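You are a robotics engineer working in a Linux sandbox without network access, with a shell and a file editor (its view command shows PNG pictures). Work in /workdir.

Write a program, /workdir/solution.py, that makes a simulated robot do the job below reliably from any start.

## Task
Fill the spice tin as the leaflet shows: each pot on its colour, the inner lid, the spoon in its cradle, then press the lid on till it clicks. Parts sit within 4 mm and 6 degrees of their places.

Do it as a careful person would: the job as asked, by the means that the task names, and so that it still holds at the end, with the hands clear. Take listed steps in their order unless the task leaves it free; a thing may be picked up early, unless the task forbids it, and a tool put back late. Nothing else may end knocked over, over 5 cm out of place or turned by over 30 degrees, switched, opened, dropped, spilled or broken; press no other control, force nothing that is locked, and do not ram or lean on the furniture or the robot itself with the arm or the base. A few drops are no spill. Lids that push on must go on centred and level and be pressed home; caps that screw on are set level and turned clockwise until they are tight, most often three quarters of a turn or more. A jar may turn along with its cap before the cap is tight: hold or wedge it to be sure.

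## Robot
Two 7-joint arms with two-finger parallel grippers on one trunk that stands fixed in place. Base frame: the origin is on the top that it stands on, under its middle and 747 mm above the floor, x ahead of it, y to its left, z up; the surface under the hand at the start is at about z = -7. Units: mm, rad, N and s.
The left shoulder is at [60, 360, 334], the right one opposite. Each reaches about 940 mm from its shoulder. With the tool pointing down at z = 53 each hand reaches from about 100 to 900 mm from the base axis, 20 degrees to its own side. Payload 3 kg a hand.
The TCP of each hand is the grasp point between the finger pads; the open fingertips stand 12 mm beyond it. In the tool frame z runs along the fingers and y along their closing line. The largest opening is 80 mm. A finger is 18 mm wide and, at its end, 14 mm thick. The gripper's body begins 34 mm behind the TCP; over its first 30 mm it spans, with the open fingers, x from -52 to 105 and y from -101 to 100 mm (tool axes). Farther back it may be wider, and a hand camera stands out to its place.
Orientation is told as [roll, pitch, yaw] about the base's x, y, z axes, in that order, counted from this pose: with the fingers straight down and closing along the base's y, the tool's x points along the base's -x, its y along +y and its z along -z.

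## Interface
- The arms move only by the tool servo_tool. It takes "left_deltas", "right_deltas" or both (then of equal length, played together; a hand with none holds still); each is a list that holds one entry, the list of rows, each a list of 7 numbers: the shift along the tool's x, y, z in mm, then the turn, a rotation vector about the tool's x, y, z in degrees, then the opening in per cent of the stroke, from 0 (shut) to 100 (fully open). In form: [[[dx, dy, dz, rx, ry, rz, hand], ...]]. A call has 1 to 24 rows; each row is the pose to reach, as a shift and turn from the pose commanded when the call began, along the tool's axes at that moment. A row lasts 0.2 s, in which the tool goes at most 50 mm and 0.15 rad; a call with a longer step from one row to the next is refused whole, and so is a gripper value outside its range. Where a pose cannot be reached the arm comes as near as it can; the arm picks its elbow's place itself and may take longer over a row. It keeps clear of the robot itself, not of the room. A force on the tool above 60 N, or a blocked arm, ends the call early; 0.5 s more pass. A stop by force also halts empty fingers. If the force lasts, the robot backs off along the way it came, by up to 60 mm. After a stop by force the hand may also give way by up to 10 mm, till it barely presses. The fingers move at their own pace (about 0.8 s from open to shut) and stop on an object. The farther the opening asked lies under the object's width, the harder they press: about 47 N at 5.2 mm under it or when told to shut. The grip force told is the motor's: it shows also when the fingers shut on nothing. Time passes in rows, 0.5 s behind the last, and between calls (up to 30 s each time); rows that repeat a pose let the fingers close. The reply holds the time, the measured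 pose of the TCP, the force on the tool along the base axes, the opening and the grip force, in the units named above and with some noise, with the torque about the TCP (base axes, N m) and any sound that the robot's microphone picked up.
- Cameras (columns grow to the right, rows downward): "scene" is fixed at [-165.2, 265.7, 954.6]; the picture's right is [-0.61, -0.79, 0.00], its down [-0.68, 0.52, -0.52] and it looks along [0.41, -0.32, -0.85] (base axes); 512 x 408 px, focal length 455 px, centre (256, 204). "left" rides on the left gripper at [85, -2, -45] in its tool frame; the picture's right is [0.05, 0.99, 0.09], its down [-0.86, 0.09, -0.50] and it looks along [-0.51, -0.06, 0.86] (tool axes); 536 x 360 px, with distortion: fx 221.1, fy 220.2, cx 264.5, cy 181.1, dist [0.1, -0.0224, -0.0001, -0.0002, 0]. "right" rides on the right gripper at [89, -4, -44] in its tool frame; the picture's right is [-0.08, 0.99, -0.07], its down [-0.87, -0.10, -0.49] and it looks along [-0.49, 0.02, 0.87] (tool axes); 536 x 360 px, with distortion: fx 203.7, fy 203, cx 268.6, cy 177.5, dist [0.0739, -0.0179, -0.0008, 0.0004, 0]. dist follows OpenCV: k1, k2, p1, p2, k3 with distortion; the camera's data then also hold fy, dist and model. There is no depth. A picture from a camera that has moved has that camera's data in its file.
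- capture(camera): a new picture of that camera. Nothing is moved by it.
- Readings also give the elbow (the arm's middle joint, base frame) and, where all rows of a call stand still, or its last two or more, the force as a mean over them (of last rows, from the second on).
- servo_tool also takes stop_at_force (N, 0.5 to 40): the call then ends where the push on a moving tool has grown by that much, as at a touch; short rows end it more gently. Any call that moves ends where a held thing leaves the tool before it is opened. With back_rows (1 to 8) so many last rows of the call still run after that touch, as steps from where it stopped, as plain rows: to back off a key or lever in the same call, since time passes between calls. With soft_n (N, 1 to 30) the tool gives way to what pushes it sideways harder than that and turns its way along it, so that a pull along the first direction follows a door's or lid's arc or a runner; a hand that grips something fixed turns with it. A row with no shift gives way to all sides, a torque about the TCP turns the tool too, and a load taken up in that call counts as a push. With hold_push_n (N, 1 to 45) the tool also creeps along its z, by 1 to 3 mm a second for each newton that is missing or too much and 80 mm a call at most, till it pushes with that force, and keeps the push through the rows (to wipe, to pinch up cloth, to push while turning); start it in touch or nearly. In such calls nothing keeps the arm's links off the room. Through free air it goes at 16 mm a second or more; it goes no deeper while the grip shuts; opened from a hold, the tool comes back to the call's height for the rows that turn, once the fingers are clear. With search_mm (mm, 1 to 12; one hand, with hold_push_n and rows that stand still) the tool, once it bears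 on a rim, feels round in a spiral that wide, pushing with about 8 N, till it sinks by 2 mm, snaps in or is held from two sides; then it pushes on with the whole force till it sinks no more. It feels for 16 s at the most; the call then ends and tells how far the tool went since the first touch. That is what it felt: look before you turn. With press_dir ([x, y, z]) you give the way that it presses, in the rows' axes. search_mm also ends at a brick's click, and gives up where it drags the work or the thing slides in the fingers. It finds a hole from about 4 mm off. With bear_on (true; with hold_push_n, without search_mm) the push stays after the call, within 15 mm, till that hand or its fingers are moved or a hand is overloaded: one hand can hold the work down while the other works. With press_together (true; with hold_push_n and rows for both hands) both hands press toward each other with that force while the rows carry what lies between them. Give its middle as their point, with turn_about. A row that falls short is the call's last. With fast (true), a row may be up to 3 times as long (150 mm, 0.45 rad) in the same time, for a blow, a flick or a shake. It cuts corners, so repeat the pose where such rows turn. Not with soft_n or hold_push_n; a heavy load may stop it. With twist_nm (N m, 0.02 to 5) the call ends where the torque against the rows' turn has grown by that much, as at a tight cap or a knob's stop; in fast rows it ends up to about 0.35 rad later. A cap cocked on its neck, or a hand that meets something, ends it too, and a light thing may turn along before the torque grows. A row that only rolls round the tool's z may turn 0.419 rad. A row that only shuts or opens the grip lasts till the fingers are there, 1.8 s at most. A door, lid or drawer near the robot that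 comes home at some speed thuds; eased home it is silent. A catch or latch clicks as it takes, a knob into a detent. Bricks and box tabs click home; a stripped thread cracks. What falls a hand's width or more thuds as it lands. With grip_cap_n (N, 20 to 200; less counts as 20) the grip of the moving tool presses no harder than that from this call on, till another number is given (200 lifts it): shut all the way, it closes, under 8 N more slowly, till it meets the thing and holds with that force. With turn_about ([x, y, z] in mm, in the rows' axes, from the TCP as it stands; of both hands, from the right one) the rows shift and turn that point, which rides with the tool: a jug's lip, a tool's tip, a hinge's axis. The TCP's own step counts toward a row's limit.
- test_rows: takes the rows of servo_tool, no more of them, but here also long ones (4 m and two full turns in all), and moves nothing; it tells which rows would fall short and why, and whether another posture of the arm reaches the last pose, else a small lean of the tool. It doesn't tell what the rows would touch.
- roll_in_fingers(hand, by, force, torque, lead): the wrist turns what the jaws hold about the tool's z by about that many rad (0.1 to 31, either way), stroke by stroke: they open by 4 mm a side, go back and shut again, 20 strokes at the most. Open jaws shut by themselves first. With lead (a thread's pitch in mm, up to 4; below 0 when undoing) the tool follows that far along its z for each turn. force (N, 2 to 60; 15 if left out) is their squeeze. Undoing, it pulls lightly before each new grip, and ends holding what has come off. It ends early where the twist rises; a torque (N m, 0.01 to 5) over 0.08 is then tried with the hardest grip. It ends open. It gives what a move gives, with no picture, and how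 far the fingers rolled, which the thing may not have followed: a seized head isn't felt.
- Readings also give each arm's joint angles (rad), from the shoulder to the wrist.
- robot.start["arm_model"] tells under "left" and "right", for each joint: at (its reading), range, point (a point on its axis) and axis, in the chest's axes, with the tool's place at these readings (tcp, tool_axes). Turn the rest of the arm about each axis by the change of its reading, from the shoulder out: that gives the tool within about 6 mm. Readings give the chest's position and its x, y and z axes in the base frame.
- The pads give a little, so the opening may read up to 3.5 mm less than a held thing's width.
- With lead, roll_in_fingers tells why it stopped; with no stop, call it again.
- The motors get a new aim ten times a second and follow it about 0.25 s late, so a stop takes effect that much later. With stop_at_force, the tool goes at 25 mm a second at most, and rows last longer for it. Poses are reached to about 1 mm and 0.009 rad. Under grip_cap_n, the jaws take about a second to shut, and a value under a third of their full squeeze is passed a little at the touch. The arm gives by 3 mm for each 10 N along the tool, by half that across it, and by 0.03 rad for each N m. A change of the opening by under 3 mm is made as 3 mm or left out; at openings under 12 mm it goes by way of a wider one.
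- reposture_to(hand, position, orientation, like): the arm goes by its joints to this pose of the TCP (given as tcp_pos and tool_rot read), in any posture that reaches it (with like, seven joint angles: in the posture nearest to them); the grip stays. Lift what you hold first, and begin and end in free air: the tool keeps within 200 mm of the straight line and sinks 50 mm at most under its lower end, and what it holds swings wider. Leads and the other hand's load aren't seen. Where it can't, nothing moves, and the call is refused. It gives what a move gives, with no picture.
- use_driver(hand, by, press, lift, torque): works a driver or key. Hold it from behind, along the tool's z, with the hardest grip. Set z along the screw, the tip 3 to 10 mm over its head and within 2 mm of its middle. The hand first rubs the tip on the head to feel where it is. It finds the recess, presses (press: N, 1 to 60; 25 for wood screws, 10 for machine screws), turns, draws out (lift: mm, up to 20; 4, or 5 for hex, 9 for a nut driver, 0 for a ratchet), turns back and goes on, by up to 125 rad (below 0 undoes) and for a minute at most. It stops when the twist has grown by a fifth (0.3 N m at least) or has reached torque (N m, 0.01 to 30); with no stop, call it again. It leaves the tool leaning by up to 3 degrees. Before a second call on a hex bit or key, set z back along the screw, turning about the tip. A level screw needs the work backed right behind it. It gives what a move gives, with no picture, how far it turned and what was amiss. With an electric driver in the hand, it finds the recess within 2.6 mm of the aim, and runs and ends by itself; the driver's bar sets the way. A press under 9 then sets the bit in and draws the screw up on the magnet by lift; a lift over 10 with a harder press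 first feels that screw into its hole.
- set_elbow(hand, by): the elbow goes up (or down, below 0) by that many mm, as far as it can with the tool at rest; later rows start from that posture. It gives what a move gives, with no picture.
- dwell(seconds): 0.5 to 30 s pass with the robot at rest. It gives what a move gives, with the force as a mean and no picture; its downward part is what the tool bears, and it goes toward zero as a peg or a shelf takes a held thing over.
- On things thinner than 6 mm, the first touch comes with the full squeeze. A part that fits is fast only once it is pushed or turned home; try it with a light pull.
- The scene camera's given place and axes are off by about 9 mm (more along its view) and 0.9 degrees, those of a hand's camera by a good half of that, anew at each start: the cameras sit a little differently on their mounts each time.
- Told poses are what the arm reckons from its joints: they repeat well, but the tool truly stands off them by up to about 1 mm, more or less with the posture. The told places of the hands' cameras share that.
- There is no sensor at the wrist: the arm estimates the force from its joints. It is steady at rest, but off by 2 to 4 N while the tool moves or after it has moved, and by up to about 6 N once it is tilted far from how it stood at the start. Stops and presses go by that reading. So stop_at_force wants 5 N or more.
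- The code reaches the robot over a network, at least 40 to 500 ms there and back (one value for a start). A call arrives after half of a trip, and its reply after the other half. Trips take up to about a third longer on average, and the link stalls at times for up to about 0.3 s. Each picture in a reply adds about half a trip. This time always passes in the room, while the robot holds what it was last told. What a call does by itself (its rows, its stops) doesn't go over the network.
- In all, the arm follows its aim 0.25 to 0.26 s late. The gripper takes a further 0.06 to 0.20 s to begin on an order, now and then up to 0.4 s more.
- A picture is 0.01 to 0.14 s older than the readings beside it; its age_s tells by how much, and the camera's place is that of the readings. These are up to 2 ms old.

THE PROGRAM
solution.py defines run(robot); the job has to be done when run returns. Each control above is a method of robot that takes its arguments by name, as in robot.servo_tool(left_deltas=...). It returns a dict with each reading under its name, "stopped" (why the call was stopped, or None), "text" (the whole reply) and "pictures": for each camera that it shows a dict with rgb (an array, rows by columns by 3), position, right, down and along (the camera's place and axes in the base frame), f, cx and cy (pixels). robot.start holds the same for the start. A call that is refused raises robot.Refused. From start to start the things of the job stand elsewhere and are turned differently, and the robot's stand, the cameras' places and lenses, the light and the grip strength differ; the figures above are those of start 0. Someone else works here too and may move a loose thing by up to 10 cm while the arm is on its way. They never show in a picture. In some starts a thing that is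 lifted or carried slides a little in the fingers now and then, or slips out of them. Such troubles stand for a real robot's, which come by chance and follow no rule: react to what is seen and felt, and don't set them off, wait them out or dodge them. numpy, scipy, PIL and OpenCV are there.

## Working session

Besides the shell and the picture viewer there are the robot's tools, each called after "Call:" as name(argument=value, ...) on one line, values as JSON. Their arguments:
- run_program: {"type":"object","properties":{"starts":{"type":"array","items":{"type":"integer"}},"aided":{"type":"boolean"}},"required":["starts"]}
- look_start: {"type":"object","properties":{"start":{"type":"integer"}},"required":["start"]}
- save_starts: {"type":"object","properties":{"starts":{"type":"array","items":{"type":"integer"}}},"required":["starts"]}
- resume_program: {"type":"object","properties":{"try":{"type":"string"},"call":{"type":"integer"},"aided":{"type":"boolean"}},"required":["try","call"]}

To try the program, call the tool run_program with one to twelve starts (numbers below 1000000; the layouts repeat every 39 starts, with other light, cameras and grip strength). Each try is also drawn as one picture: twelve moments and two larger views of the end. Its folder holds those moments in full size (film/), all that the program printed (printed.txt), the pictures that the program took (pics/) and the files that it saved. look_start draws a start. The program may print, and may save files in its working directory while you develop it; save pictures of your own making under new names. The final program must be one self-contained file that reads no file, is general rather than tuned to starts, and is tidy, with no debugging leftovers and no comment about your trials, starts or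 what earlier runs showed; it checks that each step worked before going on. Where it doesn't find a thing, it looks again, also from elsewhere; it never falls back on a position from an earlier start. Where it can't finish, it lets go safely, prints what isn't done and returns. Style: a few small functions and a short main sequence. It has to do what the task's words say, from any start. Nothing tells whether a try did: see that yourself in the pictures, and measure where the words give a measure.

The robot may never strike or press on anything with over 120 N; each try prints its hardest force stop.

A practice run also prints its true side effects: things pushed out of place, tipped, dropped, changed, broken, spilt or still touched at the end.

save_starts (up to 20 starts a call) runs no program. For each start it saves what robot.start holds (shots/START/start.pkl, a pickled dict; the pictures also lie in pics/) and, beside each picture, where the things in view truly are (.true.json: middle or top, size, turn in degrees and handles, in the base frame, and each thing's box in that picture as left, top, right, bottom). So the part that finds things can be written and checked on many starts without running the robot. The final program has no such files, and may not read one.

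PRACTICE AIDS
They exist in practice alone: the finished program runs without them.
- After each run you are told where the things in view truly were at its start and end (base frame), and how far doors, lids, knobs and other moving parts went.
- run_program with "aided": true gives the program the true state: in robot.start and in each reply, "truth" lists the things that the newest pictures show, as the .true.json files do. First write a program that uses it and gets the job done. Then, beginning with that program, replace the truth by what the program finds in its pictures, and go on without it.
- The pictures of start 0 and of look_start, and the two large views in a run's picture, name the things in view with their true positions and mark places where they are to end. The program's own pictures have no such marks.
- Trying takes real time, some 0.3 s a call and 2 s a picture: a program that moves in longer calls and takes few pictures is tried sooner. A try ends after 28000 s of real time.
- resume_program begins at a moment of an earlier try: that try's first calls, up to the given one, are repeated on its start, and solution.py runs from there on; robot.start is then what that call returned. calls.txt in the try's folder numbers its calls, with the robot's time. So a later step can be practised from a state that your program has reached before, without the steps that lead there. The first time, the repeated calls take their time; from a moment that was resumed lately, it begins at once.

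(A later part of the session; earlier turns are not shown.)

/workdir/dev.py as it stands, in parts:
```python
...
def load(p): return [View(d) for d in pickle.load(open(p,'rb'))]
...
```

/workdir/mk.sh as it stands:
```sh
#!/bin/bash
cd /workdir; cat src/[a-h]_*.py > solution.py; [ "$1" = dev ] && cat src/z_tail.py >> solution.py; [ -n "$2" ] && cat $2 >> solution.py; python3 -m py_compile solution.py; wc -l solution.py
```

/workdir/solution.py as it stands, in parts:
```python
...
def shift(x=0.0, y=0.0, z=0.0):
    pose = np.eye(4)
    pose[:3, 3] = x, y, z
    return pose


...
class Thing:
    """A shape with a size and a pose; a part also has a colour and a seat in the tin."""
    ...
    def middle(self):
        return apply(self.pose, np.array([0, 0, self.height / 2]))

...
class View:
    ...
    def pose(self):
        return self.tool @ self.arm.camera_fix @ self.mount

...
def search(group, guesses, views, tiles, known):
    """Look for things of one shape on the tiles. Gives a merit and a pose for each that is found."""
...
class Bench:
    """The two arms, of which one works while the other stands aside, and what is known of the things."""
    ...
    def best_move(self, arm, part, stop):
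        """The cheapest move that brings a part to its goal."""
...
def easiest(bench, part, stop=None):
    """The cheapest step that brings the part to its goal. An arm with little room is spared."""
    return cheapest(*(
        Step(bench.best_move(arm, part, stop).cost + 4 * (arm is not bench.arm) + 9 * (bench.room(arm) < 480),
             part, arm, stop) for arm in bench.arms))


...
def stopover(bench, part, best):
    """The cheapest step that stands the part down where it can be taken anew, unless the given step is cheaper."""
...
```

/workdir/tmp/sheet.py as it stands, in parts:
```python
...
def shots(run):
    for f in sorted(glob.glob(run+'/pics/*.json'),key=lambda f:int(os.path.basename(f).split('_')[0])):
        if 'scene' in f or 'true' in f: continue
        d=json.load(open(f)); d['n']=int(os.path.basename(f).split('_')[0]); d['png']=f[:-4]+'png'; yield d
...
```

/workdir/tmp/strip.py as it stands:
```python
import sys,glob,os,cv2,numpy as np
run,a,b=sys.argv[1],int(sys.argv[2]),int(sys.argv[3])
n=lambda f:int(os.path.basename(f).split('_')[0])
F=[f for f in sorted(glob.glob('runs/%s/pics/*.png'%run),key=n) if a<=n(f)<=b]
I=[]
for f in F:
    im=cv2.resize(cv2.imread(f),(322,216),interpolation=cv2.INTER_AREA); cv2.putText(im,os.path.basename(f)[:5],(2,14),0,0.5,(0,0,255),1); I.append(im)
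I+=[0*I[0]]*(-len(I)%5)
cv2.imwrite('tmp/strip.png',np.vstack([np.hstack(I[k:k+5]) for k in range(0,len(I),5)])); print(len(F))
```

```bash
cd /workdir && ./mk.sh && for s in 1129 37 1012 232; do echo == $s; awk '/PUT spoon/{f=1} /PUT lid/{f=0} f' runs/051_start$s/log.txt | grep -B3 -E "TROUBLE|move " | grep -E "TROUBLE|move |track #.*spoon|servo" | cut -c1-150 | head -24;  awk '/PUT spoon/{f=1} /PUT lid/{f=0} f' runs/051_start$s/log.txt | grep -m1 -B6 "track held" | cut -c1-150; done; ./lg.py 051
```

```text
1361 solution.py
== 1129
 401.7   move right STOPOVER spo [ 436.2 -293.9    3.8] c36 (10.1s)
 422.0   track #69 ok sc0.59 mm0.12 spoon c[ 230.5 -272.8   15. ] yaw-66.8 tilt10.1 ERR [-0.5 -0.8  3. ] dyaw -0.8 ttilt 5 (0.1s)
 425.0      servo r [ 235.6 -284.9   31.3] rot [-12.  41.  48.] F [-0.1 -3.   2.1] w 64.6 q [ 0.6  0.2  0.   2.9 -0.5  0.8  0.2] 
 426.7      servo r [ 235.3 -285.1   31.9] rot [-12.  41.  48.] F [-0.2 -2.8  5.2] w 0.0 q [ 0.6  0.2  0.   2.9 -0.5  0.8  0.2] 
 426.7 TROUBLE the fingers missed the spoon
 452.4      servo r [325.1 -47.8 208.7] rot [ 0. 20. 49.] F [ 1.1 -2.7  0.6] w 20.0 q [ 0.8 -0.   0.1  2.4  0.   1.1  0. ] 
 452.4   move left STOPOVER spo [383.2 183.2   3.8] c34 (9.4s)
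 479.4   track #77 ok sc0.64 mm0.25 spoon c[ 236.1 -270.8   14.8] yaw-62.7 tilt7.4 ERR [-0.9 -0.8  2.8] dyaw -0.7 ttilt 5 (0.1s)
 482.6      servo l [ 243.7 -282.7   28.5] rot [ -8.   8. -30.] F [ 1.9 -0.2 -0.7] w 39.8 q [1.2 0.8 0.1 1.7 0.2 0.7 0.6] 
 484.1      servo l [ 244.1 -283.3   30.6] rot [ -8.   8. -30.] F [1.4 0.4 2.5] w 0.0 q [1.2 0.8 0.1 1.7 0.2 0.7 0.6] 
 484.1 TROUBLE the fingers missed the spoon
 501.7      servo l [321.8 -87.3 208.8] rot [ -0.  20. -59.] F [ 1.8  0.6 -0.8] w 20.0 q [ 1.   0.3  0.1  2.  -0.   1.2  0. ] 
 501.7   move left (0.1s)
 550.6   move left (0.1s)
 519.1      servo l [ 248.9 -303.9   25.3] rot [ -2. -13. 155.] F [ 2.4  1.3 -0.6] w 10.8 q [ 0.9  1.   0.5  1.4 -0.3  1.  -2.2] 
 520.0      servo l [ 248.4 -303.8   36.8] rot [ -2. -13. 155.] F [ 1.   2.5 -2.9] w 10.8 q [ 0.9  1.   0.4  1.4 -0.3  1.  -2.2] 
 521.9      servo l [ 248.3 -303.7  149.3] rot [ -2. -13. 155.] F [ 2.1  1.1 -0.9] w 10.8 q [ 0.9  0.8  0.5  1.4 -0.2  1.2 -2.2] 
 524.9      servo l [ 264.6 -106.9  148.3] rot [  0. -20.  96.] F [ 0.3 -0.1 -0.3] w 10.8 q [ 0.5  0.4  0.7  2.1 -0.4  1.1 -3.2] 
 524.9   track #86 ok sc0.64 mm0.25 tin c[310.2 -66.2  41.6] yaw-83.8 tilt0.0 ERR [ 0.2 -0.2 -0.4] dyaw 0.2 ttilt 0 (0.3s)
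 524.9   track #86 ok sc0.83 mm0.18 inner lid c[309.2 -66.7  74.5] yaw-84.0 tilt0.0 ERR [ 0.2  0.3 -0.5] dyaw -0.0 ttilt 0 (0.1s)
 524.9   track held #86 LOST sc0.25 mm-1.00 spoon c[260.7 -72.8 135.3] yaw-83.5 tilt0.2 ERR [-1.3  6.2 -2.7] dyaw 0.5 ttilt 2 (0.0s)
== 37
 492.2   move right STOPOVER spo [ 437.  -292.8    3.6] c36 (9.4s)
 512.7   track #75 ok sc0.46 mm0.12 spoon c[ 230.7 -273.2   14.8] yaw-66.1 tilt0.0 ERR [ 0.7 -1.2  2.8] dyaw 0.9 ttilt 5 (0.1s)
 515.9      servo r [ 237.5 -287.1   27.9] rot [ 0. 38. 56.] F [-0.1  0.4 -0.5] w 64.4 q [ 0.6  0.2 -0.   2.9 -0.4  0.7 -0. ] 
 517.8      servo r [ 237.5 -287.1   27.9] rot [ 0. 38. 56.] F [ 0.1  0.4 -0.4] w 0.0 q [ 0.6  0.2 -0.   2.9 -0.4  0.7 -0. ] 
 517.8 TROUBLE the fingers missed the spoon
 535.9   move left (0.1s)
 563.4      servo l [ 224.2 -239.1   21.9] rot [  0.  10. 101.] F [0.8 2.3 4.1] w 23.2 q [ 1.3  0.7 -0.   2.   0.1  0.3 -3.3] 
 564.5      servo l [ 224.1 -238.5   31.7] rot [  0.  10. 101.] F [ 1.1 -0.2 -1.7] w 23.2 q [ 1.3  0.7 -0.   2.   0.1  0.3 -3.3] 
 566.5      servo l [ 223.7 -238.8  148.8] rot [  0.  10. 101.] F [ 0.5  0.4 -1.7] w 23.2 q [ 1.4  0.4 -0.1  2.1  0.1  0.5 -3.3] 
 569.8      servo l [259.2 -43.7 148.9] rot [-0. 10. 96.] F [ 0.8 -2.1 -1.6] w 23.2 q [ 1.2  0.  -0.1  2.7  0.2  0.3 -3.6] 
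 569.8   track #83 ok sc0.87 mm0.25 tin c[310.9 -65.6  41.5] yaw-83.5 tilt0.0 ERR [-0.1  0.4 -0.5] dyaw -0.5 ttilt 0 (0.3s)
 569.8   track #83 ok sc0.76 mm0.09 inner lid c[311.7 -65.7  74.4] yaw-83.7 tilt0.0 ERR [ 0.7  1.3 -0.6] dyaw 0.3 ttilt 0 (0.1s)
 569.8   track held #83 ok sc0.56 mm-1.00 spoon c[262.3 -70.6 135.9] yaw-84.0 tilt0.3 ERR [0.3 1.4 0.9] dyaw 0.0 ttilt 1 (0.0s)
== 1012
 421.5   move right STOPOVER spo [ 436.4 -293.4    3.9] c36 (10.1s)
 443.1   track #62 ok sc0.52 mm0.15 spoon c[ 231.7 -272.9   15. ] yaw-64.2 tilt9.6 ERR [ 1.7 -0.9  3. ] dyaw 1.8 ttilt 5 (0.1s)
 446.6      servo r [ 241.  -285.3   28.8] rot [ 4. 40. 61.] F [-3.6 -1.5  0.8] w 64.3 q [ 0.6  0.2 -0.   2.9 -0.4  0.8 -0.1] head pan, tilt: [-0.377,
 448.5      servo r [ 241.  -285.4   28.8] rot [ 4. 41. 61.] F [-3.3 -2.3  0.7] w 0.0 q [ 0.6  0.2 -0.   2.9 -0.4  0.8 -0.1] head pan, tilt: [-0.377, 
 448.5 TROUBLE the fingers missed the spoon
 464.2   move right STOPOVER spo [382.8 183.6   3.9] c41 (9.7s)
 500.7   track #69 ok sc0.53 mm0.20 spoon c[ 228.3 -271.1    8. ] yaw-78.8 tilt0.0 ERR [ 0.3 -1.1 -0. ] dyaw -1.8 ttilt 0 (0.1s)
 504.2      servo r [ 233.4 -287.7   22.4] rot [  0.  56. -44.] F [-2.1  3.2  4.2] w 40.0 q [ 0.6  0.5 -0.6  2.8  1.   1.2 -0.2] head pan, tilt: [-0.3
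 505.9      servo r [ 233.4 -287.1   25.9] rot [  1.  57. -44.] F [-2.7  2.7 19.4] w 0.0 q [ 0.6  0.5 -0.6  2.8  1.   1.2 -0.2] head pan, tilt: [-0.37
 505.9 TROUBLE the fingers missed the spoon
 543.7      servo r [328.9 -53.1 208.5] rot [ 0. 20. 49.] F [-2.5 -0.4  0.5] w 19.8 q [ 0.8 -0.   0.   2.4  0.   1.1 -0. ] head pan, tilt: [-0.377, 1.
 543.7   move left (0.1s)
 569.1      servo l [ 224.5 -237.5   22.4] rot [ -0.  10. 104.] F [0.9 1.5 3.9] w 23.0 q [ 1.4  0.7 -0.1  2.   0.2  0.3 -3.3] head pan, tilt: [-0.377,
 570.2      servo l [ 224.4 -236.    31.4] rot [ -0.  10. 104.] F [ 2.1 -0.4 -2.7] w 23.0 q [ 1.4  0.7 -0.1  2.   0.2  0.3 -3.3] head pan, tilt: [-0.3
 572.3      servo l [ 224.9 -236.   149.1] rot [  0.  10. 104.] F [ 2.8  1.1 -0.8] w 23.0 q [ 1.5  0.4 -0.2  2.1  0.1  0.5 -3.3] head pan, tilt: [-0.3
 576.9      servo l [257.7 -42.5 148.5] rot [-0. 10. 96.] F [ 1.3 -1.  -1.9] w 23.0 q [-0.5  0.4  1.4  2.6 -0.8  0.4 -3. ] head pan, tilt: [-0.377, 1.
 576.9   track #78 ok sc0.45 mm0.25 tin c[310.  -64.7  41.7] yaw-84.1 tilt0.0 ERR [-1.   1.3 -0.3] dyaw -0.1 ttilt 0 (0.3s)
 576.9   track #78 ok sc0.61 mm0.07 inner lid c[308.8 -64.   74.6] yaw-83.9 tilt0.0 ERR [-0.2  2.  -0.4] dyaw 0.1 ttilt 0 (0.1s)
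 576.9   track held #78 ok sc0.46 mm-1.00 spoon c[260.5 -68.7 136.1] yaw-84.6 tilt1.0 ERR [-0.5  3.3  0.1] dyaw 0.4 ttilt 1 (0.0s)
== 232
 380.7   move right STOPOVER spo [ 436.8 -293.2    3.7] c36 (10.1s)
 400.9   track #62 ok sc0.49 mm0.11 spoon c[ 230.6 -273.7   14.9] yaw-66.3 tilt0.0 ERR [-0.4 -1.7  2.9] dyaw -0.3 ttilt 5 (0.1s)
 404.0      servo r [ 236.8 -287.7   28.5] rot [ 0. 38. 56.] F [-1.7  0.1  0. ] w 64.7 q [ 0.6  0.2 -0.1  2.9 -0.4  0.7 -0. ] head pan, tilt: [-0.307,
 405.8      servo r [ 236.9 -287.7   28.5] rot [ 0. 38. 56.] F [-1.7  0.1 -0.1] w 0.0 q [ 0.6  0.2 -0.1  2.9 -0.4  0.7 -0. ] head pan, tilt: [-0.307, 
 405.8 TROUBLE the fingers missed the spoon
 420.8   move left (10.3s)
 459.2      servo l [ 224.4 -236.    21.7] rot [ -0.  10. 102.] F [1.  0.3 2.6] w 23.0 q [ 1.4  0.7 -0.   2.   0.1  0.2 -3.3] head pan, tilt: [-0.307,
 460.4      servo l [ 223.8 -236.1   32. ] rot [  0.  10. 102.] F [ 1.4 -0.5 -3.8] w 23.0 q [ 1.4  0.7 -0.   2.   0.1  0.3 -3.3] head pan, tilt: [-0.3
 462.2      servo l [ 223.3 -236.3  149.1] rot [  0.  10. 102.] F [ 0.3  0.6 -3.5] w 23.0 q [ 1.4  0.4 -0.1  2.1  0.1  0.5 -3.3] head pan, tilt: [-0.3
 465.1      servo l [259.7 -43.3 148.7] rot [ 0. 10. 97.] F [-1.8  0.5 -0.5] w 23.0 q [ 1.2  0.  -0.1  2.7  0.2  0.3 -3.7] head pan, tilt: [-0.307, 1.
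 465.1   track #70 ok sc0.85 mm0.25 tin c[311.1 -65.6  41.5] yaw-83.5 tilt0.0 ERR [ 0.1  0.4 -0.5] dyaw -0.5 ttilt 0 (0.4s)
 465.1   track #70 ok sc0.73 mm0.11 inner lid c[311.2 -64.6  74.4] yaw-83.1 tilt0.0 ERR [ 0.2  0.4 -0.6] dyaw -0.1 ttilt 0 (0.1s)
 465.1   track held #70 ok sc0.62 mm-1.00 spoon c[263.4 -70.5 135.1] yaw-83.5 tilt0.1 ERR [-0.6  1.5  0.1] dyaw -0.5 ttilt 1 (0.0s)
== 051_start1012
 s1.024/sc0.82 s1.023/sc0.86 | 84 pur: L | 148 red: L | 182 yel: L | 220 ora: L | 256 gre: L | 291 blu: R | 335 bla: R | 382 inn: R | 421 spo: right STOPOVER spo [ 436.4 -293.4 3.9] c36 {#61 spoon ok sc0.53 mm0.06 e3.1 dt3} {#62 spoon ok sc0.52 mm0.15 e3.0 dt5} !!448.5 fingers missed spoon!! <SEEK #67 T spoon e1 tilt0/0> {#67 tin ok sc0.47 mm0.25 e5.0 dt0} right STOPOVER spo [382.8 183.6 3.9] c41 !!505.9 fingers missed spoon!! <SEEK #74 T spoon e2 tilt0/0> - L {#78 spoon held ok sc0.46 mm-1.00 e3.3 dt0} dz1.7
601 lid: R dz2.6 (heard: snap) END 668.7 cpu 122.
== 051_start1129
 s1.023/sc0.85 s1.023/sc0.86 | 75 pur: L | 135 red: L - !!145.2 way to red pot has changed!! <SEEK #28 T red e0 tilt0/0> L | 189 yel: L | 223 ora: L | 256 gre: L | 288 blu: R | 326 bla: R | 367 inn: R | 401 spo: right STOPOVER spo [ 436.2 -293.9 3.8] c36 {#68 spoon ok sc0.54 mm0.06 e3.0 dt2} {#69 spoon ok sc0.59 mm0.12 e3.0 dt5} !!426.7 fingers missed spoon!! <SEEK #74 T spoon e1 tilt6/5> - left STOPOVER spo [383.2 183.2 3.8] c34 {#76 spoon ok sc0.62 mm0.12 e3.0 dt5} {#77 spoon ok sc0.64 mm0.25 e2.8 dt2} !!484.1 fingers missed spoon!! <SEEK #82 T spoon e3 tilt0/9> - L {#84 spoon ok sc0.53 mm0.06 e3.8 dt1} {#85 spoon ok sc0.50 mm0.06 e5.1 dt1} {#86 spoon held LOST sc0.25 mm-1.00 e6.2 dt2} dz2.6 {#88 spoon ok sc0.52 mm0.24 e3.2 dt1} NOT3.0/1.7 <SEEK #91 T spoon e2 tilt5/3> NOT8.3/5.9 L dz1.7 =2.7/0.2
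595 lid: R (heard: snap) END 653.4 cpu 123.
== 051_start232
 s1.023/sc0.83 s1.023/sc0.86 | 74 pur: L | 134 red: L | 164 yel: L | 199 ora: L | 231 gre: L | 263 blu: R | 303 bla: R | 345 inn: R | 380 spo: right STOPOVER spo [ 436.8 -293.2 3.7] c36 {#61 spoon ok sc0.43 mm0.07 e2.9 dt5} {#62 spoon ok sc0.49 mm0.11 e2.9 dt5} !!405.8 fingers missed spoon!! <SEEK #67 T spoon e1 tilt0/0> L {#68 spoon ok sc0.44 mm0.16 e0.5 dt0} =1.9/0.5 =1.9/1.2
487 lid: R (heard: snap) END 547.6 cpu 106.
== 051_start37
 s1.024/sc0.82 s1.024/sc0.85 | 80 pur: L SLIP <SEEK #22 T purple e1 tilt0/0> L SLIP <SEEK #28 T purple e1 tilt0/0> - L | 224 red: L | 257 yel: L | 296 ora: L | 331 gre: L | 366 blu: R | 409 bla: R | 454 inn: R | 492 spo: right STOPOVER spo [ 437. -292.8 3.6] c36 {#74 spoon ok sc0.44 mm0.11 e2.8 dt5} {#75 spoon ok sc0.46 mm0.12 e2.8 dt5} !!517.8 fingers missed spoon!! <SEEK #80 T spoon e0 tilt0/0> L {#81 spoon ok sc0.42 mm0.16 e0.5 dt0} {#82 spoon ok sc0.44 mm0.16 e1.2 dt0} dz2.0 =2.2/0.0 =1.8/0.1
594 lid: R (heard: snap) END 658.5 cpu 98.9
```

```bash
cd /workdir && cat > tmp/sp1.py <<'E'
import pickle,glob,re,sys,numpy as np
sys.path.insert(0,'.')
import solution as S
np.set_printoptions(precision=0,suppress=True)
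class R: start=pickle.load(open('shots/0/start.pkl','rb'))
import os
cache='tmp/sp1.pkl'
if os.path.exists(cache): C=pickle.load(open(cache,'rb'))
else:
    C={}
    for f in sorted(glob.glob('runs/*/shots.pkl'),reverse=True):
        n=int(re.search(r'start(\d+)',f)[1])%39
        if n in C: continue
        sh=pickle.load(open(f,'rb'))
        c=[s for s in sh if s.get('seated') and 'inner lid' in s['seated'] and s.get('layout') is not None]
        if c: C[n]={k:c[0][k] for k in('things','scale','seated','layout')}
    pickle.dump(C,open(cache,'wb'))
for n in sorted(C):
    c=C[n]; b=S.Bench(R); sc=c['scale']; T=c['things']
    if T['spoon'] is None: continue
    b.tin=S.Thing('tin',S.TIN,sc,T['tin']); b.layout=c['layout']
    b.parts=[S.Thing('inner lid',S.INNER_LID,sc,T['inner lid'],None,S.shift(z=S.LEDGE)),S.Thing('spoon',S.SPOON,sc,T['spoon'],None,S.CRADLE),S.Thing('lid',S.LID,sc,T['lid'],None,S.shift(z=S.LID_SEAT))]
    b.seated=[b.parts[0]]; b.arm=b.arms[1]; sp=b.parts[1]
    e=S.easiest(b,sp); m=b.best_move(e.arm,sp,None)
    out='L%2d %s z%.0f direct %5.1f %s w%.0f'%(n,sp.middle[:2],sp.pose[2,3]-b.layout[2,3],e.cost,e.arm.side[0],m.width)
    if e.cost>S.AWKWARD:
        s=S.stopover(b,sp,S.NO_STEP)
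        if s.arm: m=b.best_move(s.arm,sp,s.stop); out+=' | stop %5.1f %s open %.0f w%.0f'%(s.cost,s.arm.side[0],m.opening,m.width)
    print(out,flush=True)
E
python3 tmp/sp1.py
```

```text
L 0 [ 259. -283.] z8 direct  23.2 r w12
L 1 [ 215. -268.] z7 direct  23.4 r w11
L 2 [ 224. -261.] z7 direct  24.3 r w11
L 3 [251. 177.] z7 direct  21.4 r w12
L 4 [ 210. -289.] z8 direct   inf l w12 | stop  36.7 l open 65 w12
L 5 [244. -29.] z7 direct   7.5 r w11
L 6 [ 261. -232.] z7 direct  12.6 l w10
L 7 [ 194. -289.] z7 direct   inf l w11 | stop  37.5 l open 64 w11
L 8 [ 298. -210.] z3 direct   inf l w11 | stop  21.9 r open 26 w11
L 9 [ 249. -230.] z7 direct  12.8 l w11
L10 [ 260. -200.] z7 direct  14.5 l w11
L11 [ 225. -285.] z7 direct  26.4 r w11
L12 [ 255. -236.] z7 direct  14.4 l w11
L13 [ 237. -286.] z7 direct  22.7 r w12
L14 [ 261. -250.] z7 direct  12.1 l w11
L15 [226. 120.] z7 direct  18.7 r w11
L16 [ 254. -283.] z7 direct  16.3 l w10
L17 [ 235. -268.] z7 direct  18.8 r w10
L18 [ 247. -265.] z7 direct  19.3 l w24
L19 [ 254. -253.] z7 direct  12.1 l w10
L20 [ 265. -255.] z7 direct  13.3 l w11
L21 [ 216. -291.] z7 direct   inf l w11 | stop  37.3 l open 64 w11
L22 [ 219. -200.] z7 direct  12.5 l w10
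L23 [ 200. -255.] z7 direct  20.9 r w23
L24 [248.  99.] z7 direct  17.3 r w10
L25 [ 243. -265.] z7 direct  17.8 l w23
L26 [ 249. -274.] z7 direct  20.8 l w24
L27 [226. 221.] z6 direct   inf l w12 | stop  43.7 l open 27 w12
L28 [ 253. -247.] z8 direct  15.1 l w11
L29 [249.  -7.] z7 direct  13.5 l w11
L30 [ 254. -262.] z7 direct  13.1 l w11
L31 [243.  55.] z5 direct  16.8 r w11
L32 [ 220. -273.] z8 direct  26.3 r w10
L33 [ 243. -251.] z7 direct  13.0 r w24
L34 [261. 143.] z7 direct  17.3 r w11
L35 [216. 151.] z7 direct   inf l w10 | stop  48.3 l open 25 w10
L36 [ 238. -264.] z8 direct  16.1 l w10
L37 [ 229. -272.] z7 direct   inf l w11 | stop  35.8 r open 64 w11
L38 [ 198. -278.] z11 direct  19.0 l w11
```

```bash
cd /workdir && ./mk.sh && rm -rf src_bak52 && cp -r src src_bak52 && cp solution.py tmp/solution_052.py && grep -nE "truth|open\(|pickle|_log|start [0-9]" solution.py; python3 -m pyflakes solution.py 2>&1 | head; grep -n "print(" solution.py
```

```text
1361 solution.py
python3.13: No module named pyflakes
1332:            print(f"Mishap with the {part.name}: {trouble}.")
1354:        print("Done: the tin is filled and its lid has clicked home.")
1357:        print(f"Stopped: {trouble}. Not put in: {left or 'all parts'}.")
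```

Call:
run_program(starts=[1139,1140,1141,1142,1143,1144,1145,1146,1147,1148,1149,1168])

```text
start 1139: the program ran to its end; ended at 656 s after 473 calls; force stops 0; side effects: none; picture: runs/052_start1139/film.png
truly, at the start (base frame, mm): yellow spice pot middle [347.0, 386.0, 26.0], turned 133.0 degrees; red spice pot middle [202.0, 188.0, 38.0], turned 103.0 degrees; green spice pot middle [231.0, 304.0, 38.0], turned 108.0 degrees; black spice pot middle [465.0, 164.0, 38.0], turned 169.0 degrees; blue spice pot middle [385.0, 221.0, 38.0], turned 85.0 degrees; orange spice pot middle [493.0, 44.0, 38.0], turned -21.0 degrees; purple spice pot middle [311.0, 165.0, 38.0], turned 44.0 degrees; flat inner lid middle [467.0, -196.0, 20.0], turned 61.0 degrees; spice tin lid middle [335.0, -388.0, 33.0], turned -128.0 degrees; leaflet middle [660.0, -63.0, 132.0], turned -86.0 degrees; steel spice tin middle [338.0, -8.0, 49.0], turned -85.0 degrees; white prep board middle [373.0, -84.0, 8.0], turned -85.0 degrees
truly, at the end (base frame, mm): black spice pot middle [278.0, 20.0, 42.0], turned -166.0 degrees; orange spice pot middle [344.0, -73.0, 42.0], turned 38.0 degrees; purple spice pot middle [337.0, -8.0, 42.0], turned 43.0 degrees; flat inner lid middle [337.0, -8.0, 82.0], turned -92.0 degrees; spice tin lid middle [337.0, -8.0, 99.0], turned -115.0 degrees; steel spice tin middle [337.0, -8.0, 49.0], turned -85.0 degrees; white prep board middle [373.0, -84.0, 8.0], turned -85.0 degrees; leaflet middle [660.0, -63.0, 132.0], turned -86.0 degrees; white spoon middle [480.0, 917.0, 9.0], turned -72.0 degrees; wooden tasting tray middle [490.0, 928.0, 9.0], turned -87.0 degrees
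Done: the tin is filled and its lid has clicked home.

start 1140: the program ran to its end; ended at 551 s after 397 calls; force stops 0; side effects: none; picture: runs/052_start1140/film.png
truly, at the start (base frame, mm): yellow spice pot middle [403.0, 262.0, 34.0], turned 6.0 degrees; red spice pot middle [357.0, 180.0, 34.0], turned 102.0 degrees; green spice pot middle [432.0, 374.0, 23.0], turned -82.0 degrees; black spice pot middle [276.0, 270.0, 34.0], turned -16.0 degrees; blue spice pot middle [503.0, 200.0, 34.0], turned -159.0 degrees; orange spice pot middle [253.0, 176.0, 34.0], turned 160.0 degrees; purple spice pot middle [299.0, 364.0, 23.0], turned -39.0 degrees; flat inner lid middle [424.0, -246.0, 18.0], turned -132.0 degrees; brass spice spoon middle [250.0, -229.0, 19.0], turned -90.0 degrees; spice tin lid middle [292.0, -430.0, 30.0], turned 148.0 degrees; leaflet middle [639.0, -114.0, 130.0], turned -89.0 degrees; steel spice tin middle [331.0, -28.0, 44.0], turned -90.0 degrees; white prep board middle [360.0, -104.0, 6.0], turned -90.0 degrees
truly, at the end (base frame, mm): spice tin lid middle [331.0, -27.0, 91.0], turned 143.0 degrees; steel spice tin middle [331.0, -27.0, 44.0], turned -90.0 degrees; white prep board middle [360.0, -104.0, 6.0], turned -90.0 degrees; green t-shirt middle [425.0, -770.0, 0.0], its own corners (two of the hem, then the upper outer ends) [[275.0, -975.0, -1.0], [576.0, -974.0, 0.0], [655.0, -668.0, 0.0], [195.0, -669.0, 0.0]], the middle of its top edge [425.0, -589.0, -1.0], 100% lying open; leaflet middle [639.0, -114.0, 130.0], turned -89.0 degrees
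Mishap with the black pot: the right arm stopped: stopped in row 4 (right hand): the held thing left the tool; the commanded pose is now the measured one.
Done: the tin is filled and its lid has clicked home.

start 1141: the program ran to its end; ended at 573 s after 398 calls; force stops 0; side effects: none; picture: runs/052_start1141/film.png
truly, at the start (base frame, mm): yellow spice pot middle [291.0, 227.0, 32.0], turned -88.0 degrees; red spice pot middle [358.0, 259.0, 32.0], turned 57.0 degrees; green spice pot middle [439.0, 204.0, 32.0], turned 20.0 degrees; black spice pot middle [312.0, 403.0, 21.0], turned -113.0 degrees; blue spice pot middle [226.0, 145.0, 32.0], turned -96.0 degrees; orange spice pot middle [500.0, 77.0, 32.0], turned -169.0 degrees; purple spice pot middle [230.0, 258.0, 32.0], turned 139.0 degrees; flat inner lid middle [418.0, -204.0, 16.0], turned -10.0 degrees; brass spice spoon middle [260.0, -200.0, 17.0], turned 95.0 degrees; spice tin lid middle [276.0, -429.0, 28.0], turned 66.0 degrees; leaflet middle [648.0, -61.0, 128.0], turned -89.0 degrees; white prep board middle [361.0, -69.0, 4.0], turned -89.0 degrees; steel spice tin middle [331.0, 9.0, 43.0], turned -89.0 degrees
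truly, at the end (base frame, mm): spice tin lid middle [331.0, 11.0, 91.0], turned 73.0 degrees; steel spice tin middle [331.0, 11.0, 43.0], turned -89.0 degrees; white prep board middle [361.0, -69.0, 4.0], turned -89.0 degrees; green t-shirt middle [440.0, -732.0, -2.0], its own corners (two of the hem, then the upper outer ends) [[294.0, -940.0, -3.0], [595.0, -934.0, -2.0], [668.0, -626.0, -2.0], [208.0, -636.0, -2.0]], the middle of its top edge [437.0, -552.0, -3.0], 100% lying open; leaflet middle [648.0, -61.0, 128.0], turned -89.0 degrees
Mishap with the blue pot: the fingers missed the blue pot.
Done: the tin is filled and its lid has clicked home.

start 1142: the program ran to its end; ended at 620 s after 423 calls; force stops 0; side effects: none; picture: runs/052_start1142/film.png
truly, at the start (base frame, mm): yellow spice pot middle [486.0, 67.0, 36.0], turned 33.0 degrees; red spice pot middle [501.0, -73.0, 36.0], turned 39.0 degrees; green spice pot middle [334.0, 300.0, 24.0], turned 64.0 degrees; black spice pot middle [279.0, 161.0, 36.0], turned 60.0 degrees; blue spice pot middle [331.0, 203.0, 36.0], turned 148.0 degrees; orange spice pot middle [277.0, 59.0, 36.0], turned -116.0 degrees; purple spice pot middle [446.0, 271.0, 24.0], turned -90.0 degrees; flat inner lid middle [415.0, -306.0, 19.0], turned 6.0 degrees; brass spice spoon middle [224.0, -286.0, 20.0], turned -93.0 degrees; spice tin lid middle [229.0, -564.0, 29.0], turned 159.0 degrees; leaflet middle [628.0, -167.0, 131.0], turned -93.0 degrees; steel spice tin middle [316.0, -91.0, 46.0], turned -93.0 degrees; white prep board middle [342.0, -168.0, 7.0], turned -93.0 degrees
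truly, at the end (base frame, mm): flat inner lid middle [318.0, -93.0, 78.0], turned -94.0 degrees; brass spice spoon middle [271.0, -90.0, 79.0], turned -92.0 degrees; spice tin lid middle [317.0, -92.0, 95.0], turned -141.0 degrees; steel spice tin middle [317.0, -92.0, 46.0], turned -93.0 degrees; white prep board middle [342.0, -168.0, 7.0], turned -93.0 degrees; leaflet middle [628.0, -167.0, 131.0], turned -93.0 degrees; wooden tasting tray middle [595.0, 842.0, 8.0], turned -144.0 degrees
Mishap with the orange pot: the way to the orange pot has changed.
Mishap with the black pot: the left arm stopped: stopped in row 4 (left hand): the held thing left the tool; the commanded pose is now the measured one.
Done: the tin is filled and its lid has clicked home.

start 1143: the program ran to its end; ended at 528 s after 373 calls; force stops 0; side effects: none; picture: runs/052_start1143/film.png
truly, at the start (base frame, mm): yellow spice pot middle [455.0, 319.0, 28.0], turned -174.0 degrees; red spice pot middle [350.0, 130.0, 33.0], turned 126.0 degrees; green spice pot middle [274.0, 146.0, 33.0], turned -3.0 degrees; black spice pot middle [296.0, 338.0, 21.0], turned -99.0 degrees; blue spice pot middle [378.0, 355.0, 21.0], turned -108.0 degrees; orange spice pot middle [229.0, 214.0, 33.0], turned 74.0 degrees; purple spice pot middle [453.0, 170.0, 33.0], turned 135.0 degrees; flat inner lid middle [441.0, -230.0, 15.0], turned 97.0 degrees; brass spice spoon middle [256.0, -236.0, 16.0], turned -89.0 degrees; spice tin lid middle [311.0, -421.0, 28.0], turned 30.0 degrees; leaflet middle [650.0, -101.0, 126.0], turned -88.0 degrees; steel spice tin middle [331.0, -38.0, 44.0], turned -89.0 degrees; white prep board middle [361.0, -112.0, 3.0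], turned -89.0 degrees
truly, at the end (base frame, mm): spice tin lid middle [331.0, -36.0, 95.0], turned 28.0 degrees; steel spice tin middle [331.0, -36.0, 44.0], turned -89.0 degrees; green t-shirt middle [441.0, -776.0, -4.0], its own corners (two of the hem, then the upper outer ends) [[295.0, -984.0, -5.0], [596.0, -977.0, -4.0], [669.0, -670.0, -3.0], [208.0, -680.0, -3.0]], the middle of its top edge [437.0, -596.0, -5.0], 100% lying open; white prep board middle [361.0, -112.0, 3.0], turned -89.0 degrees; leaflet middle [650.0, -101.0, 126.0], turned -88.0 degrees
Done: the tin is filled and its lid has clicked home.

start 1144: the program ran to its end; ended at 628 s after 434 calls; force stops 0; side effects: none; picture: runs/052_start1144/film.png
truly, at the start (base frame, mm): yellow spice pot middle [376.0, 242.0, 36.0], turned 151.0 degrees; red spice pot middle [230.0, 138.0, 36.0], turned 71.0 degrees; green spice pot middle [463.0, -39.0, 36.0], turned -90.0 degrees; black spice pot middle [492.0, 49.0, 36.0], turned -144.0 degrees; blue spice pot middle [498.0, 155.0, 36.0], turned -81.0 degrees; orange spice pot middle [167.0, 238.0, 31.0], turned -83.0 degrees; purple spice pot middle [461.0, 255.0, 36.0], turned -179.0 degrees; flat inner lid middle [398.0, -290.0, 18.0], turned -109.0 degrees; brass spice spoon middle [237.0, -285.0, 20.0], turned -91.0 degrees; spice tin lid middle [287.0, -569.0, 32.0], turned 113.0 degrees; leaflet middle [637.0, -162.0, 130.0], turned -91.0 degrees; white prep board middle [352.0, -158.0, 6.0], turned -91.0 degrees; steel spice tin middle [324.0, -78.0, 47.0], turned -91.0 degrees
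truly, at the end (base frame, mm): yellow spice pot middle [380.0, -113.0, 40.0], turned 153.0 degrees; red spice pot middle [381.0, -46.0, 40.0], turned -10.0 degrees; green spice pot middle [325.0, -13.0, 40.0], turned -48.0 degrees; black spice pot middle [267.0, -44.0, 40.0], turned -23.0 degrees; purple spice pot middle [323.0, -78.0, 40.0], turned 178.0 degrees; flat inner lid middle [322.0, -78.0, 81.0], turned -91.0 degrees; brass spice spoon middle [272.0, -76.0, 82.0], turned -92.0 degrees; spice tin lid middle [323.0, -78.0, 98.0], turned 161.0 degrees; steel spice tin middle [323.0, -78.0, 47.0], turned -91.0 degrees; white prep board middle [353.0, -158.0, 6.0], turned -91.0 degrees; white spoon middle [562.0, 769.0, 8.0], turned -78.0 degrees; wooden tasting tray middle [573.0, 779.0, 8.0], turned -93.0 degrees; leaflet middle [637.0, -162.0, 130.0], turned -91.0 degrees; blue ramekin middle [668.0, 854.0, 24.0], turned -91.0 degrees
Mishap with the orange pot: the right arm stopped: stopped in row 4 (right hand): the held thing left the tool; the commanded pose is now the measured one.
Done: the tin is filled and its lid has clicked home.

start 1145: the program ran to its end; ended at 521 s after 388 calls; force stops 0; side effects: none; picture: runs/052_start1145/film.png
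truly, at the start (base frame, mm): yellow spice pot middle [486.0, -8.0, 38.0], turned -170.0 degrees; green spice pot middle [267.0, 302.0, 38.0], turned -72.0 degrees; black spice pot middle [383.0, 358.0, 26.0], turned 119.0 degrees; blue spice pot middle [414.0, 190.0, 38.0], turned -154.0 degrees; purple spice pot middle [419.0, 272.0, 38.0], turned 92.0 degrees; flat inner lid middle [437.0, -258.0, 20.0], turned 10.0 degrees; brass spice spoon middle [261.0, -250.0, 22.0], turned -83.0 degrees; spice tin lid middle [326.0, -469.0, 33.0], turned -32.0 degrees; leaflet middle [644.0, -80.0, 132.0], turned -84.0 degrees
truly, at the end (base frame, mm): flat inner lid middle [319.0, -41.0, 80.0], turned -84.0 degrees; brass spice spoon middle [270.0, -46.0, 81.0], turned -85.0 degrees; spice tin lid middle [319.0, -39.0, 97.0], turned -10.0 degrees; steel spice tin middle [319.0, -39.0, 48.0], turned -83.0 degrees; white prep board middle [357.0, -112.0, 9.0], turned -83.0 degrees; white spoon middle [422.0, 848.0, 9.0], turned -69.0 degrees; wooden tasting tray middle [431.0, 858.0, 9.0], turned -84.0 degrees; blue ramekin middle [506.0, 904.0, 24.0], turned -84.0 degrees; leaflet middle [644.0, -80.0, 132.0], turned -84.0 degrees
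Done: the tin is filled and its lid has clicked home.

start 1146: the program ran to its end; ended at 648 s after 415 calls; force stops 0; side effects: none; picture: runs/052_start1146/film.png
truly, at the start (base frame, mm): yellow spice pot middle [314.0, 675.0, 31.0], turned -55.0 degrees; red spice pot middle [454.0, 524.0, 36.0], turned -167.0 degrees; green spice pot middle [443.0, 378.0, 36.0], turned 171.0 degrees; black spice pot middle [399.0, 716.0, 25.0], turned 39.0 degrees; blue spice pot middle [269.0, 466.0, 36.0], turned 22.0 degrees; orange spice pot middle [228.0, 600.0, 36.0], turned -87.0 degrees; purple spice pot middle [335.0, 490.0, 36.0], turned -173.0 degrees; flat inner lid middle [430.0, 138.0, 19.0], turned -171.0 degrees; brass spice spoon middle [227.0, 121.0, 20.0], turned -88.0 degrees; spice tin lid middle [211.0, -103.0, 29.0], turned -44.0 degrees; leaflet middle [620.0, 240.0, 131.0], turned -87.0 degrees; white prep board middle [334.0, 246.0, 7.0], turned -88.0 degrees; steel spice tin middle [302.0, 319.0, 47.0], turned -88.0 degrees
truly, at the end (base frame, mm): spice tin lid middle [302.0, 319.0, 97.0], turned -31.0 degrees; steel spice tin middle [302.0, 319.0, 47.0], turned -87.0 degrees; white prep board middle [335.0, 246.0, 7.0], turned -88.0 degrees; green t-shirt middle [427.0, -416.0, 0.0], its own corners (two of the hem, then the upper outer ends) [[284.0, -627.0, 0.0], [585.0, -614.0, 1.0], [652.0, -305.0, 1.0], [192.0, -324.0, 1.0]], the middle of its top edge [419.0, -236.0, 0.0], 100% lying open; leaflet middle [620.0, 240.0, 131.0], turned -87.0 degrees
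Mishap with the orange pot: the left arm stopped: stopped in row 4 (left hand): the held thing left the tool; the commanded pose is now the measured one.
Mishap with the black pot: the left arm stopped: stopped in row 5 (left hand): the held thing left the tool; the commanded pose is now the measured one.
Done: the tin is filled and its lid has clicked home.

start 1147: the program ran to its end; ended at 494 s after 375 calls; force stops 0; side effects: none; picture: runs/052_start1147/film.png
truly, at the start (base frame, mm): yellow spice pot middle [270.0, 260.0, 31.0], turned 3.0 degrees; red spice pot middle [481.0, -54.0, 31.0], turned 109.0 degrees; green spice pot middle [176.0, 247.0, 31.0], turned 89.0 degrees; black spice pot middle [422.0, 338.0, 19.0], turned -161.0 degrees; blue spice pot middle [473.0, 241.0, 31.0], turned 21.0 degrees; orange spice pot middle [324.0, 190.0, 31.0], turned 141.0 degrees; purple spice pot middle [381.0, 106.0, 31.0], turned -60.0 degrees; flat inner lid middle [458.0, -246.0, 14.0], turned 63.0 degrees; brass spice spoon middle [255.0, -282.0, 16.0], turned 99.0 degrees; spice tin lid middle [295.0, -543.0, 25.0], turned -44.0 degrees; leaflet middle [643.0, -175.0, 127.0], turned -85.0 degrees; steel spice tin middle [324.0, -58.0, 40.0], turned -86.0 degrees; white prep board middle [358.0, -135.0, 3.0], turned -86.0 degrees
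truly, at the end (base frame, mm): flat inner lid middle [324.0, -58.0, 71.0], turned -86.0 degrees; brass spice spoon middle [279.0, -61.0, 71.0], turned -86.0 degrees; spice tin lid middle [323.0, -58.0, 86.0], turned 13.0 degrees; steel spice tin middle [323.0, -58.0, 40.0], turned -86.0 degrees; white prep board middle [358.0, -135.0, 3.0], turned -86.0 degrees; white spoon middle [479.0, 840.0, 4.0], turned -74.0 degrees; wooden tasting tray middle [489.0, 850.0, 5.0], turned -89.0 degrees; blue ramekin middle [573.0, 891.0, 20.0], turned -89.0 degrees; leaflet middle [643.0, -175.0, 127.0], turned -85.0 degrees
Done: the tin is filled and its lid has clicked home.

start 1148: the program ran to its end; ended at 658 s after 506 calls; force stops 0; side effects: none; picture: runs/052_start1148/film.png
truly, at the start (base frame, mm): yellow spice pot middle [462.0, 321.0, 21.0], turned -79.0 degrees; green spice pot middle [453.0, 46.0, 33.0], turned 87.0 degrees; black spice pot middle [345.0, 150.0, 33.0], turned -139.0 degrees; blue spice pot middle [456.0, 132.0, 33.0], turned 136.0 degrees; orange spice pot middle [392.0, 198.0, 33.0], turned 178.0 degrees; purple spice pot middle [221.0, 266.0, 33.0], turned 14.0 degrees; flat inner lid middle [412.0, -262.0, 17.0], turned 81.0 degrees; brass spice spoon middle [235.0, -268.0, 19.0], turned -92.0 degrees; spice tin lid middle [283.0, -502.0, 29.0], turned 86.0 degrees; leaflet middle [627.0, -181.0, 129.0], turned -92.0 degrees; steel spice tin middle [323.0, -66.0, 43.0], turned -92.0 degrees; white prep board middle [349.0, -145.0, 6.0], turned -92.0 degrees
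truly, at the end (base frame, mm): red spice pot middle [375.0, -40.0, 37.0], turned -93.0 degrees; green spice pot middle [325.0, -7.0, 37.0], turned 88.0 degrees; black spice pot middle [272.0, -35.0, 37.0], turned -134.0 degrees; blue spice pot middle [270.0, -95.0, 37.0], turned 128.0 degrees; orange spice pot middle [320.0, -126.0, 37.0], turned -178.0 degrees; purple spice pot middle [322.0, -67.0, 37.0], turned 20.0 degrees; flat inner lid middle [323.0, -65.0, 73.0], turned -93.0 degrees; brass spice spoon middle [278.0, -63.0, 74.0], turned -92.0 degrees; spice tin lid middle [322.0, -67.0, 89.0], turned 134.0 degrees; steel spice tin middle [322.0, -67.0, 43.0], turned -92.0 degrees; white prep board middle [349.0, -145.0, 6.0], turned -92.0 degrees; wooden tasting tray middle [591.0, 793.0, 7.0], turned -88.0 degrees; white spoon middle [581.0, 783.0, 7.0], turned -73.0 degrees; leaflet middle [627.0, -181.0, 129.0], turned -92.0 degrees; blue ramekin middle [687.0, 858.0, 23.0], turned -92.0 degrees
Mishap with the inner lid: the right arm stopped: stopped in row 3 (right hand): the held thing left the tool; the commanded pose is now the measured one.
Mishap with the spoon: the right arm stopped: stopped in row 2 (right hand): the held thing left the tool; the commanded pose is now the measured one.
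Done: the tin is filled and its lid has clicked home.

start 1149: the program ran to its end; ended at 456 s after 367 calls; force stops 0; side effects: none; picture: runs/052_start1149/film.png
truly, at the start (base frame, mm): yellow spice pot middle [497.0, -72.0, 34.0], turned 9.0 degrees; red spice pot middle [510.0, 213.0, 34.0], turned 68.0 degrees; green spice pot middle [238.0, 220.0, 34.0], turned 115.0 degrees; black spice pot middle [402.0, 310.0, 22.0], turned 122.0 degrees; blue spice pot middle [320.0, 64.0, 34.0], turned 127.0 degrees; orange spice pot middle [188.0, 80.0, 27.0], turned 45.0 degrees; purple spice pot middle [470.0, 133.0, 34.0], turned -8.0 degrees; flat inner lid middle [423.0, -283.0, 17.0], turned 84.0 degrees; brass spice spoon middle [243.0, -263.0, 19.0], turned -94.0 degrees; spice tin lid middle [262.0, -559.0, 27.0], turned 38.0 degrees; leaflet middle [644.0, -172.0, 128.0], turned -94.0 degrees; white prep board middle [360.0, -151.0, 5.0], turned -94.0 degrees; steel spice tin middle [337.0, -74.0, 44.0], turned -94.0 degrees
truly, at the end (base frame, mm): yellow spice pot middle [389.0, -111.0, 38.0], turned 6.0 degrees; red spice pot middle [393.0, -48.0, 38.0], turned 68.0 degrees; orange spice pot middle [332.0, -138.0, 38.0], turned 1.0 degrees; purple spice pot middle [336.0, -75.0, 38.0], turned -10.0 degrees; flat inner lid middle [337.0, -74.0, 76.0], turned -95.0 degrees; brass spice spoon middle [290.0, -70.0, 77.0], turned -94.0 degrees; spice tin lid middle [337.0, -74.0, 92.0], turned 98.0 degrees; steel spice tin middle [337.0, -74.0, 44.0], turned -94.0 degrees; white prep board middle [360.0, -151.0, 5.0], turned -94.0 degrees; wooden tasting tray middle [625.0, 775.0, 6.0], turned -99.0 degrees;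 leaflet middle [644.0, -172.0, 128.0], turned -94.0 degrees
Done: the tin is filled and its lid has clicked home.

start 1168: the program ran to its end; ended at 645 s after 427 calls; force stops 0; side effects: none; picture: runs/052_start1168/film.png
truly, at the start (base frame, mm): yellow spice pot middle [347.0, 346.0, 20.0], turned 7.0 degrees; red spice pot middle [324.0, 87.0, 31.0], turned -62.0 degrees; green spice pot middle [467.0, -43.0, 31.0], turned -180.0 degrees; black spice pot middle [191.0, 129.0, 31.0], turned -139.0 degrees; blue spice pot middle [221.0, 207.0, 31.0], turned -12.0 degrees; orange spice pot middle [424.0, 249.0, 31.0], turned 15.0 degrees; purple spice pot middle [357.0, 195.0, 31.0], turned -12.0 degrees; flat inner lid middle [438.0, -265.0, 13.0], turned -115.0 degrees; brass spice spoon middle [230.0, -272.0, 12.0], turned -67.0 degrees; spice tin lid middle [266.0, -545.0, 23.0], turned 152.0 degrees; leaflet middle [633.0, -206.0, 126.0], turned -83.0 degrees; white prep board middle [346.0, -138.0, 2.0], turned -84.0 degrees
truly, at the end (base frame, mm): flat inner lid middle [310.0, -66.0, 75.0], turned -84.0 degrees; brass spice spoon middle [262.0, -72.0, 75.0], turned -84.0 degrees; spice tin lid middle [310.0, -66.0, 92.0], turned -162.0 degrees; steel spice tin middle [310.0, -66.0, 42.0], turned -84.0 degrees; white prep board middle [347.0, -138.0, 2.0], turned -84.0 degrees; wooden tasting tray middle [437.0, 843.0, 2.0], turned -83.0 degrees; leaflet middle [633.0, -206.0, 126.0], turned -83.0 degrees
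Mishap with the spoon: the fingers missed the spoon.
Done: the tin is filled and its lid has clicked home.
```

```bash
cd /workdir && python3 tmp/sheet.py 052 && python3 tmp/strip.py 052_start1139 330 520; cat tmp/sheet.py
```

```text
runs/052_start1139 105 [287, 417, 507]
runs/052_start1140 86 [315, 391, 430]
runs/052_start1141 88 [321, 394, 432]
runs/052_start1142 94 [335, 417, 458]
runs/052_start1143 80 [361, 404]
runs/052_start1144 95 [357, 425, 469]
runs/052_start1145 82 [299, 419]
runs/052_start1146 91 [343, 411, 450]
runs/052_start1147 80 [287, 406]
runs/052_start1148 112 [286, 395, 541]
runs/052_start1149 80 [286, 355, 396]
runs/052_start1168 92 [287, 419, 463]
40
"""contact sheet: the layer checks (pots, spoon, lid) of each try, from the program's own pictures"""
import sys,glob,json,os,cv2,numpy as np
def shots(run):
    for f in sorted(glob.glob(run+'/pics/*.json'),key=lambda f:int(os.path.basename(f).split('_')[0])):
        if 'scene' in f or 'true' in f: continue
        d=json.load(open(f)); d['n']=int(os.path.basename(f).split('_')[0]); d['png']=f[:-4]+'png'; yield d
def meet(ds):
    A=np.zeros((3,3));b=np.zeros(3)
    for d in ds:
        u=np.array(d['along']);P=np.eye(3)-np.outer(u,u);A+=P;b+=P@d['position']
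    return np.linalg.lstsq(A,b,rcond=None)[0]
def plan(d,c,z,half=125,px=250):
    g=np.linspace(half,-half,px); X,Y=np.meshgrid(g,g,indexing='ij')
    P=np.dstack([c[0]+X,c[1]+Y,np.full_like(X,z)])-d['position']
    R=np.array([d['right'],d['down'],d['along']]); K=np.array([[d['f'],0,d['cx']],[0,d['fy'],d['cy']],[0,0,1]])
    uv=cv2.projectPoints((P@R.T).reshape(-1,3),np.zeros(3),np.zeros(3),K,np.array(d['dist'],float))[0].reshape(px,px,2)
    return cv2.remap(cv2.imread(d['png']),uv.astype(np.float32),None,cv2.INTER_CUBIC)
rows=[]
for run in sorted(glob.glob('runs/%s_*'%sys.argv[1])):
    S=list(shots(run)); last=S[-3:]
    c=np.mean([np.array(d['position'])+230*np.array(d['along']) for d in last],0)
    ok=[np.linalg.norm(np.array(d['position'])+230*np.array(d['along'])-c)<45 for d in S]
    T=[k for k in range(22,len(S)-2) if all(ok[k:k+3]) and not(k+3<len(S) and ok[k+3])]
    print(run,len(S),[S[k]['n'] for k in T])
    ims=[plan(S[k+1],c,c[2]+z) for k,z in zip(T[-3:],(10,25,40))]
    ims=[np.zeros((250,250,3),np.uint8)]*(3-len(ims))+ims
    im=np.hstack(ims); cv2.putText(im,run.split('start')[1],(2,14),0,0.5,(0,0,255),1); rows.append(im)
rows+=[0*rows[0]]*(len(rows)%2)
cv2.imwrite('tmp/sheet_%s.png'%sys.argv[1],np.vstack([np.hstack(rows[k:k+2]) for k in range(0,len(rows),2)]))
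```

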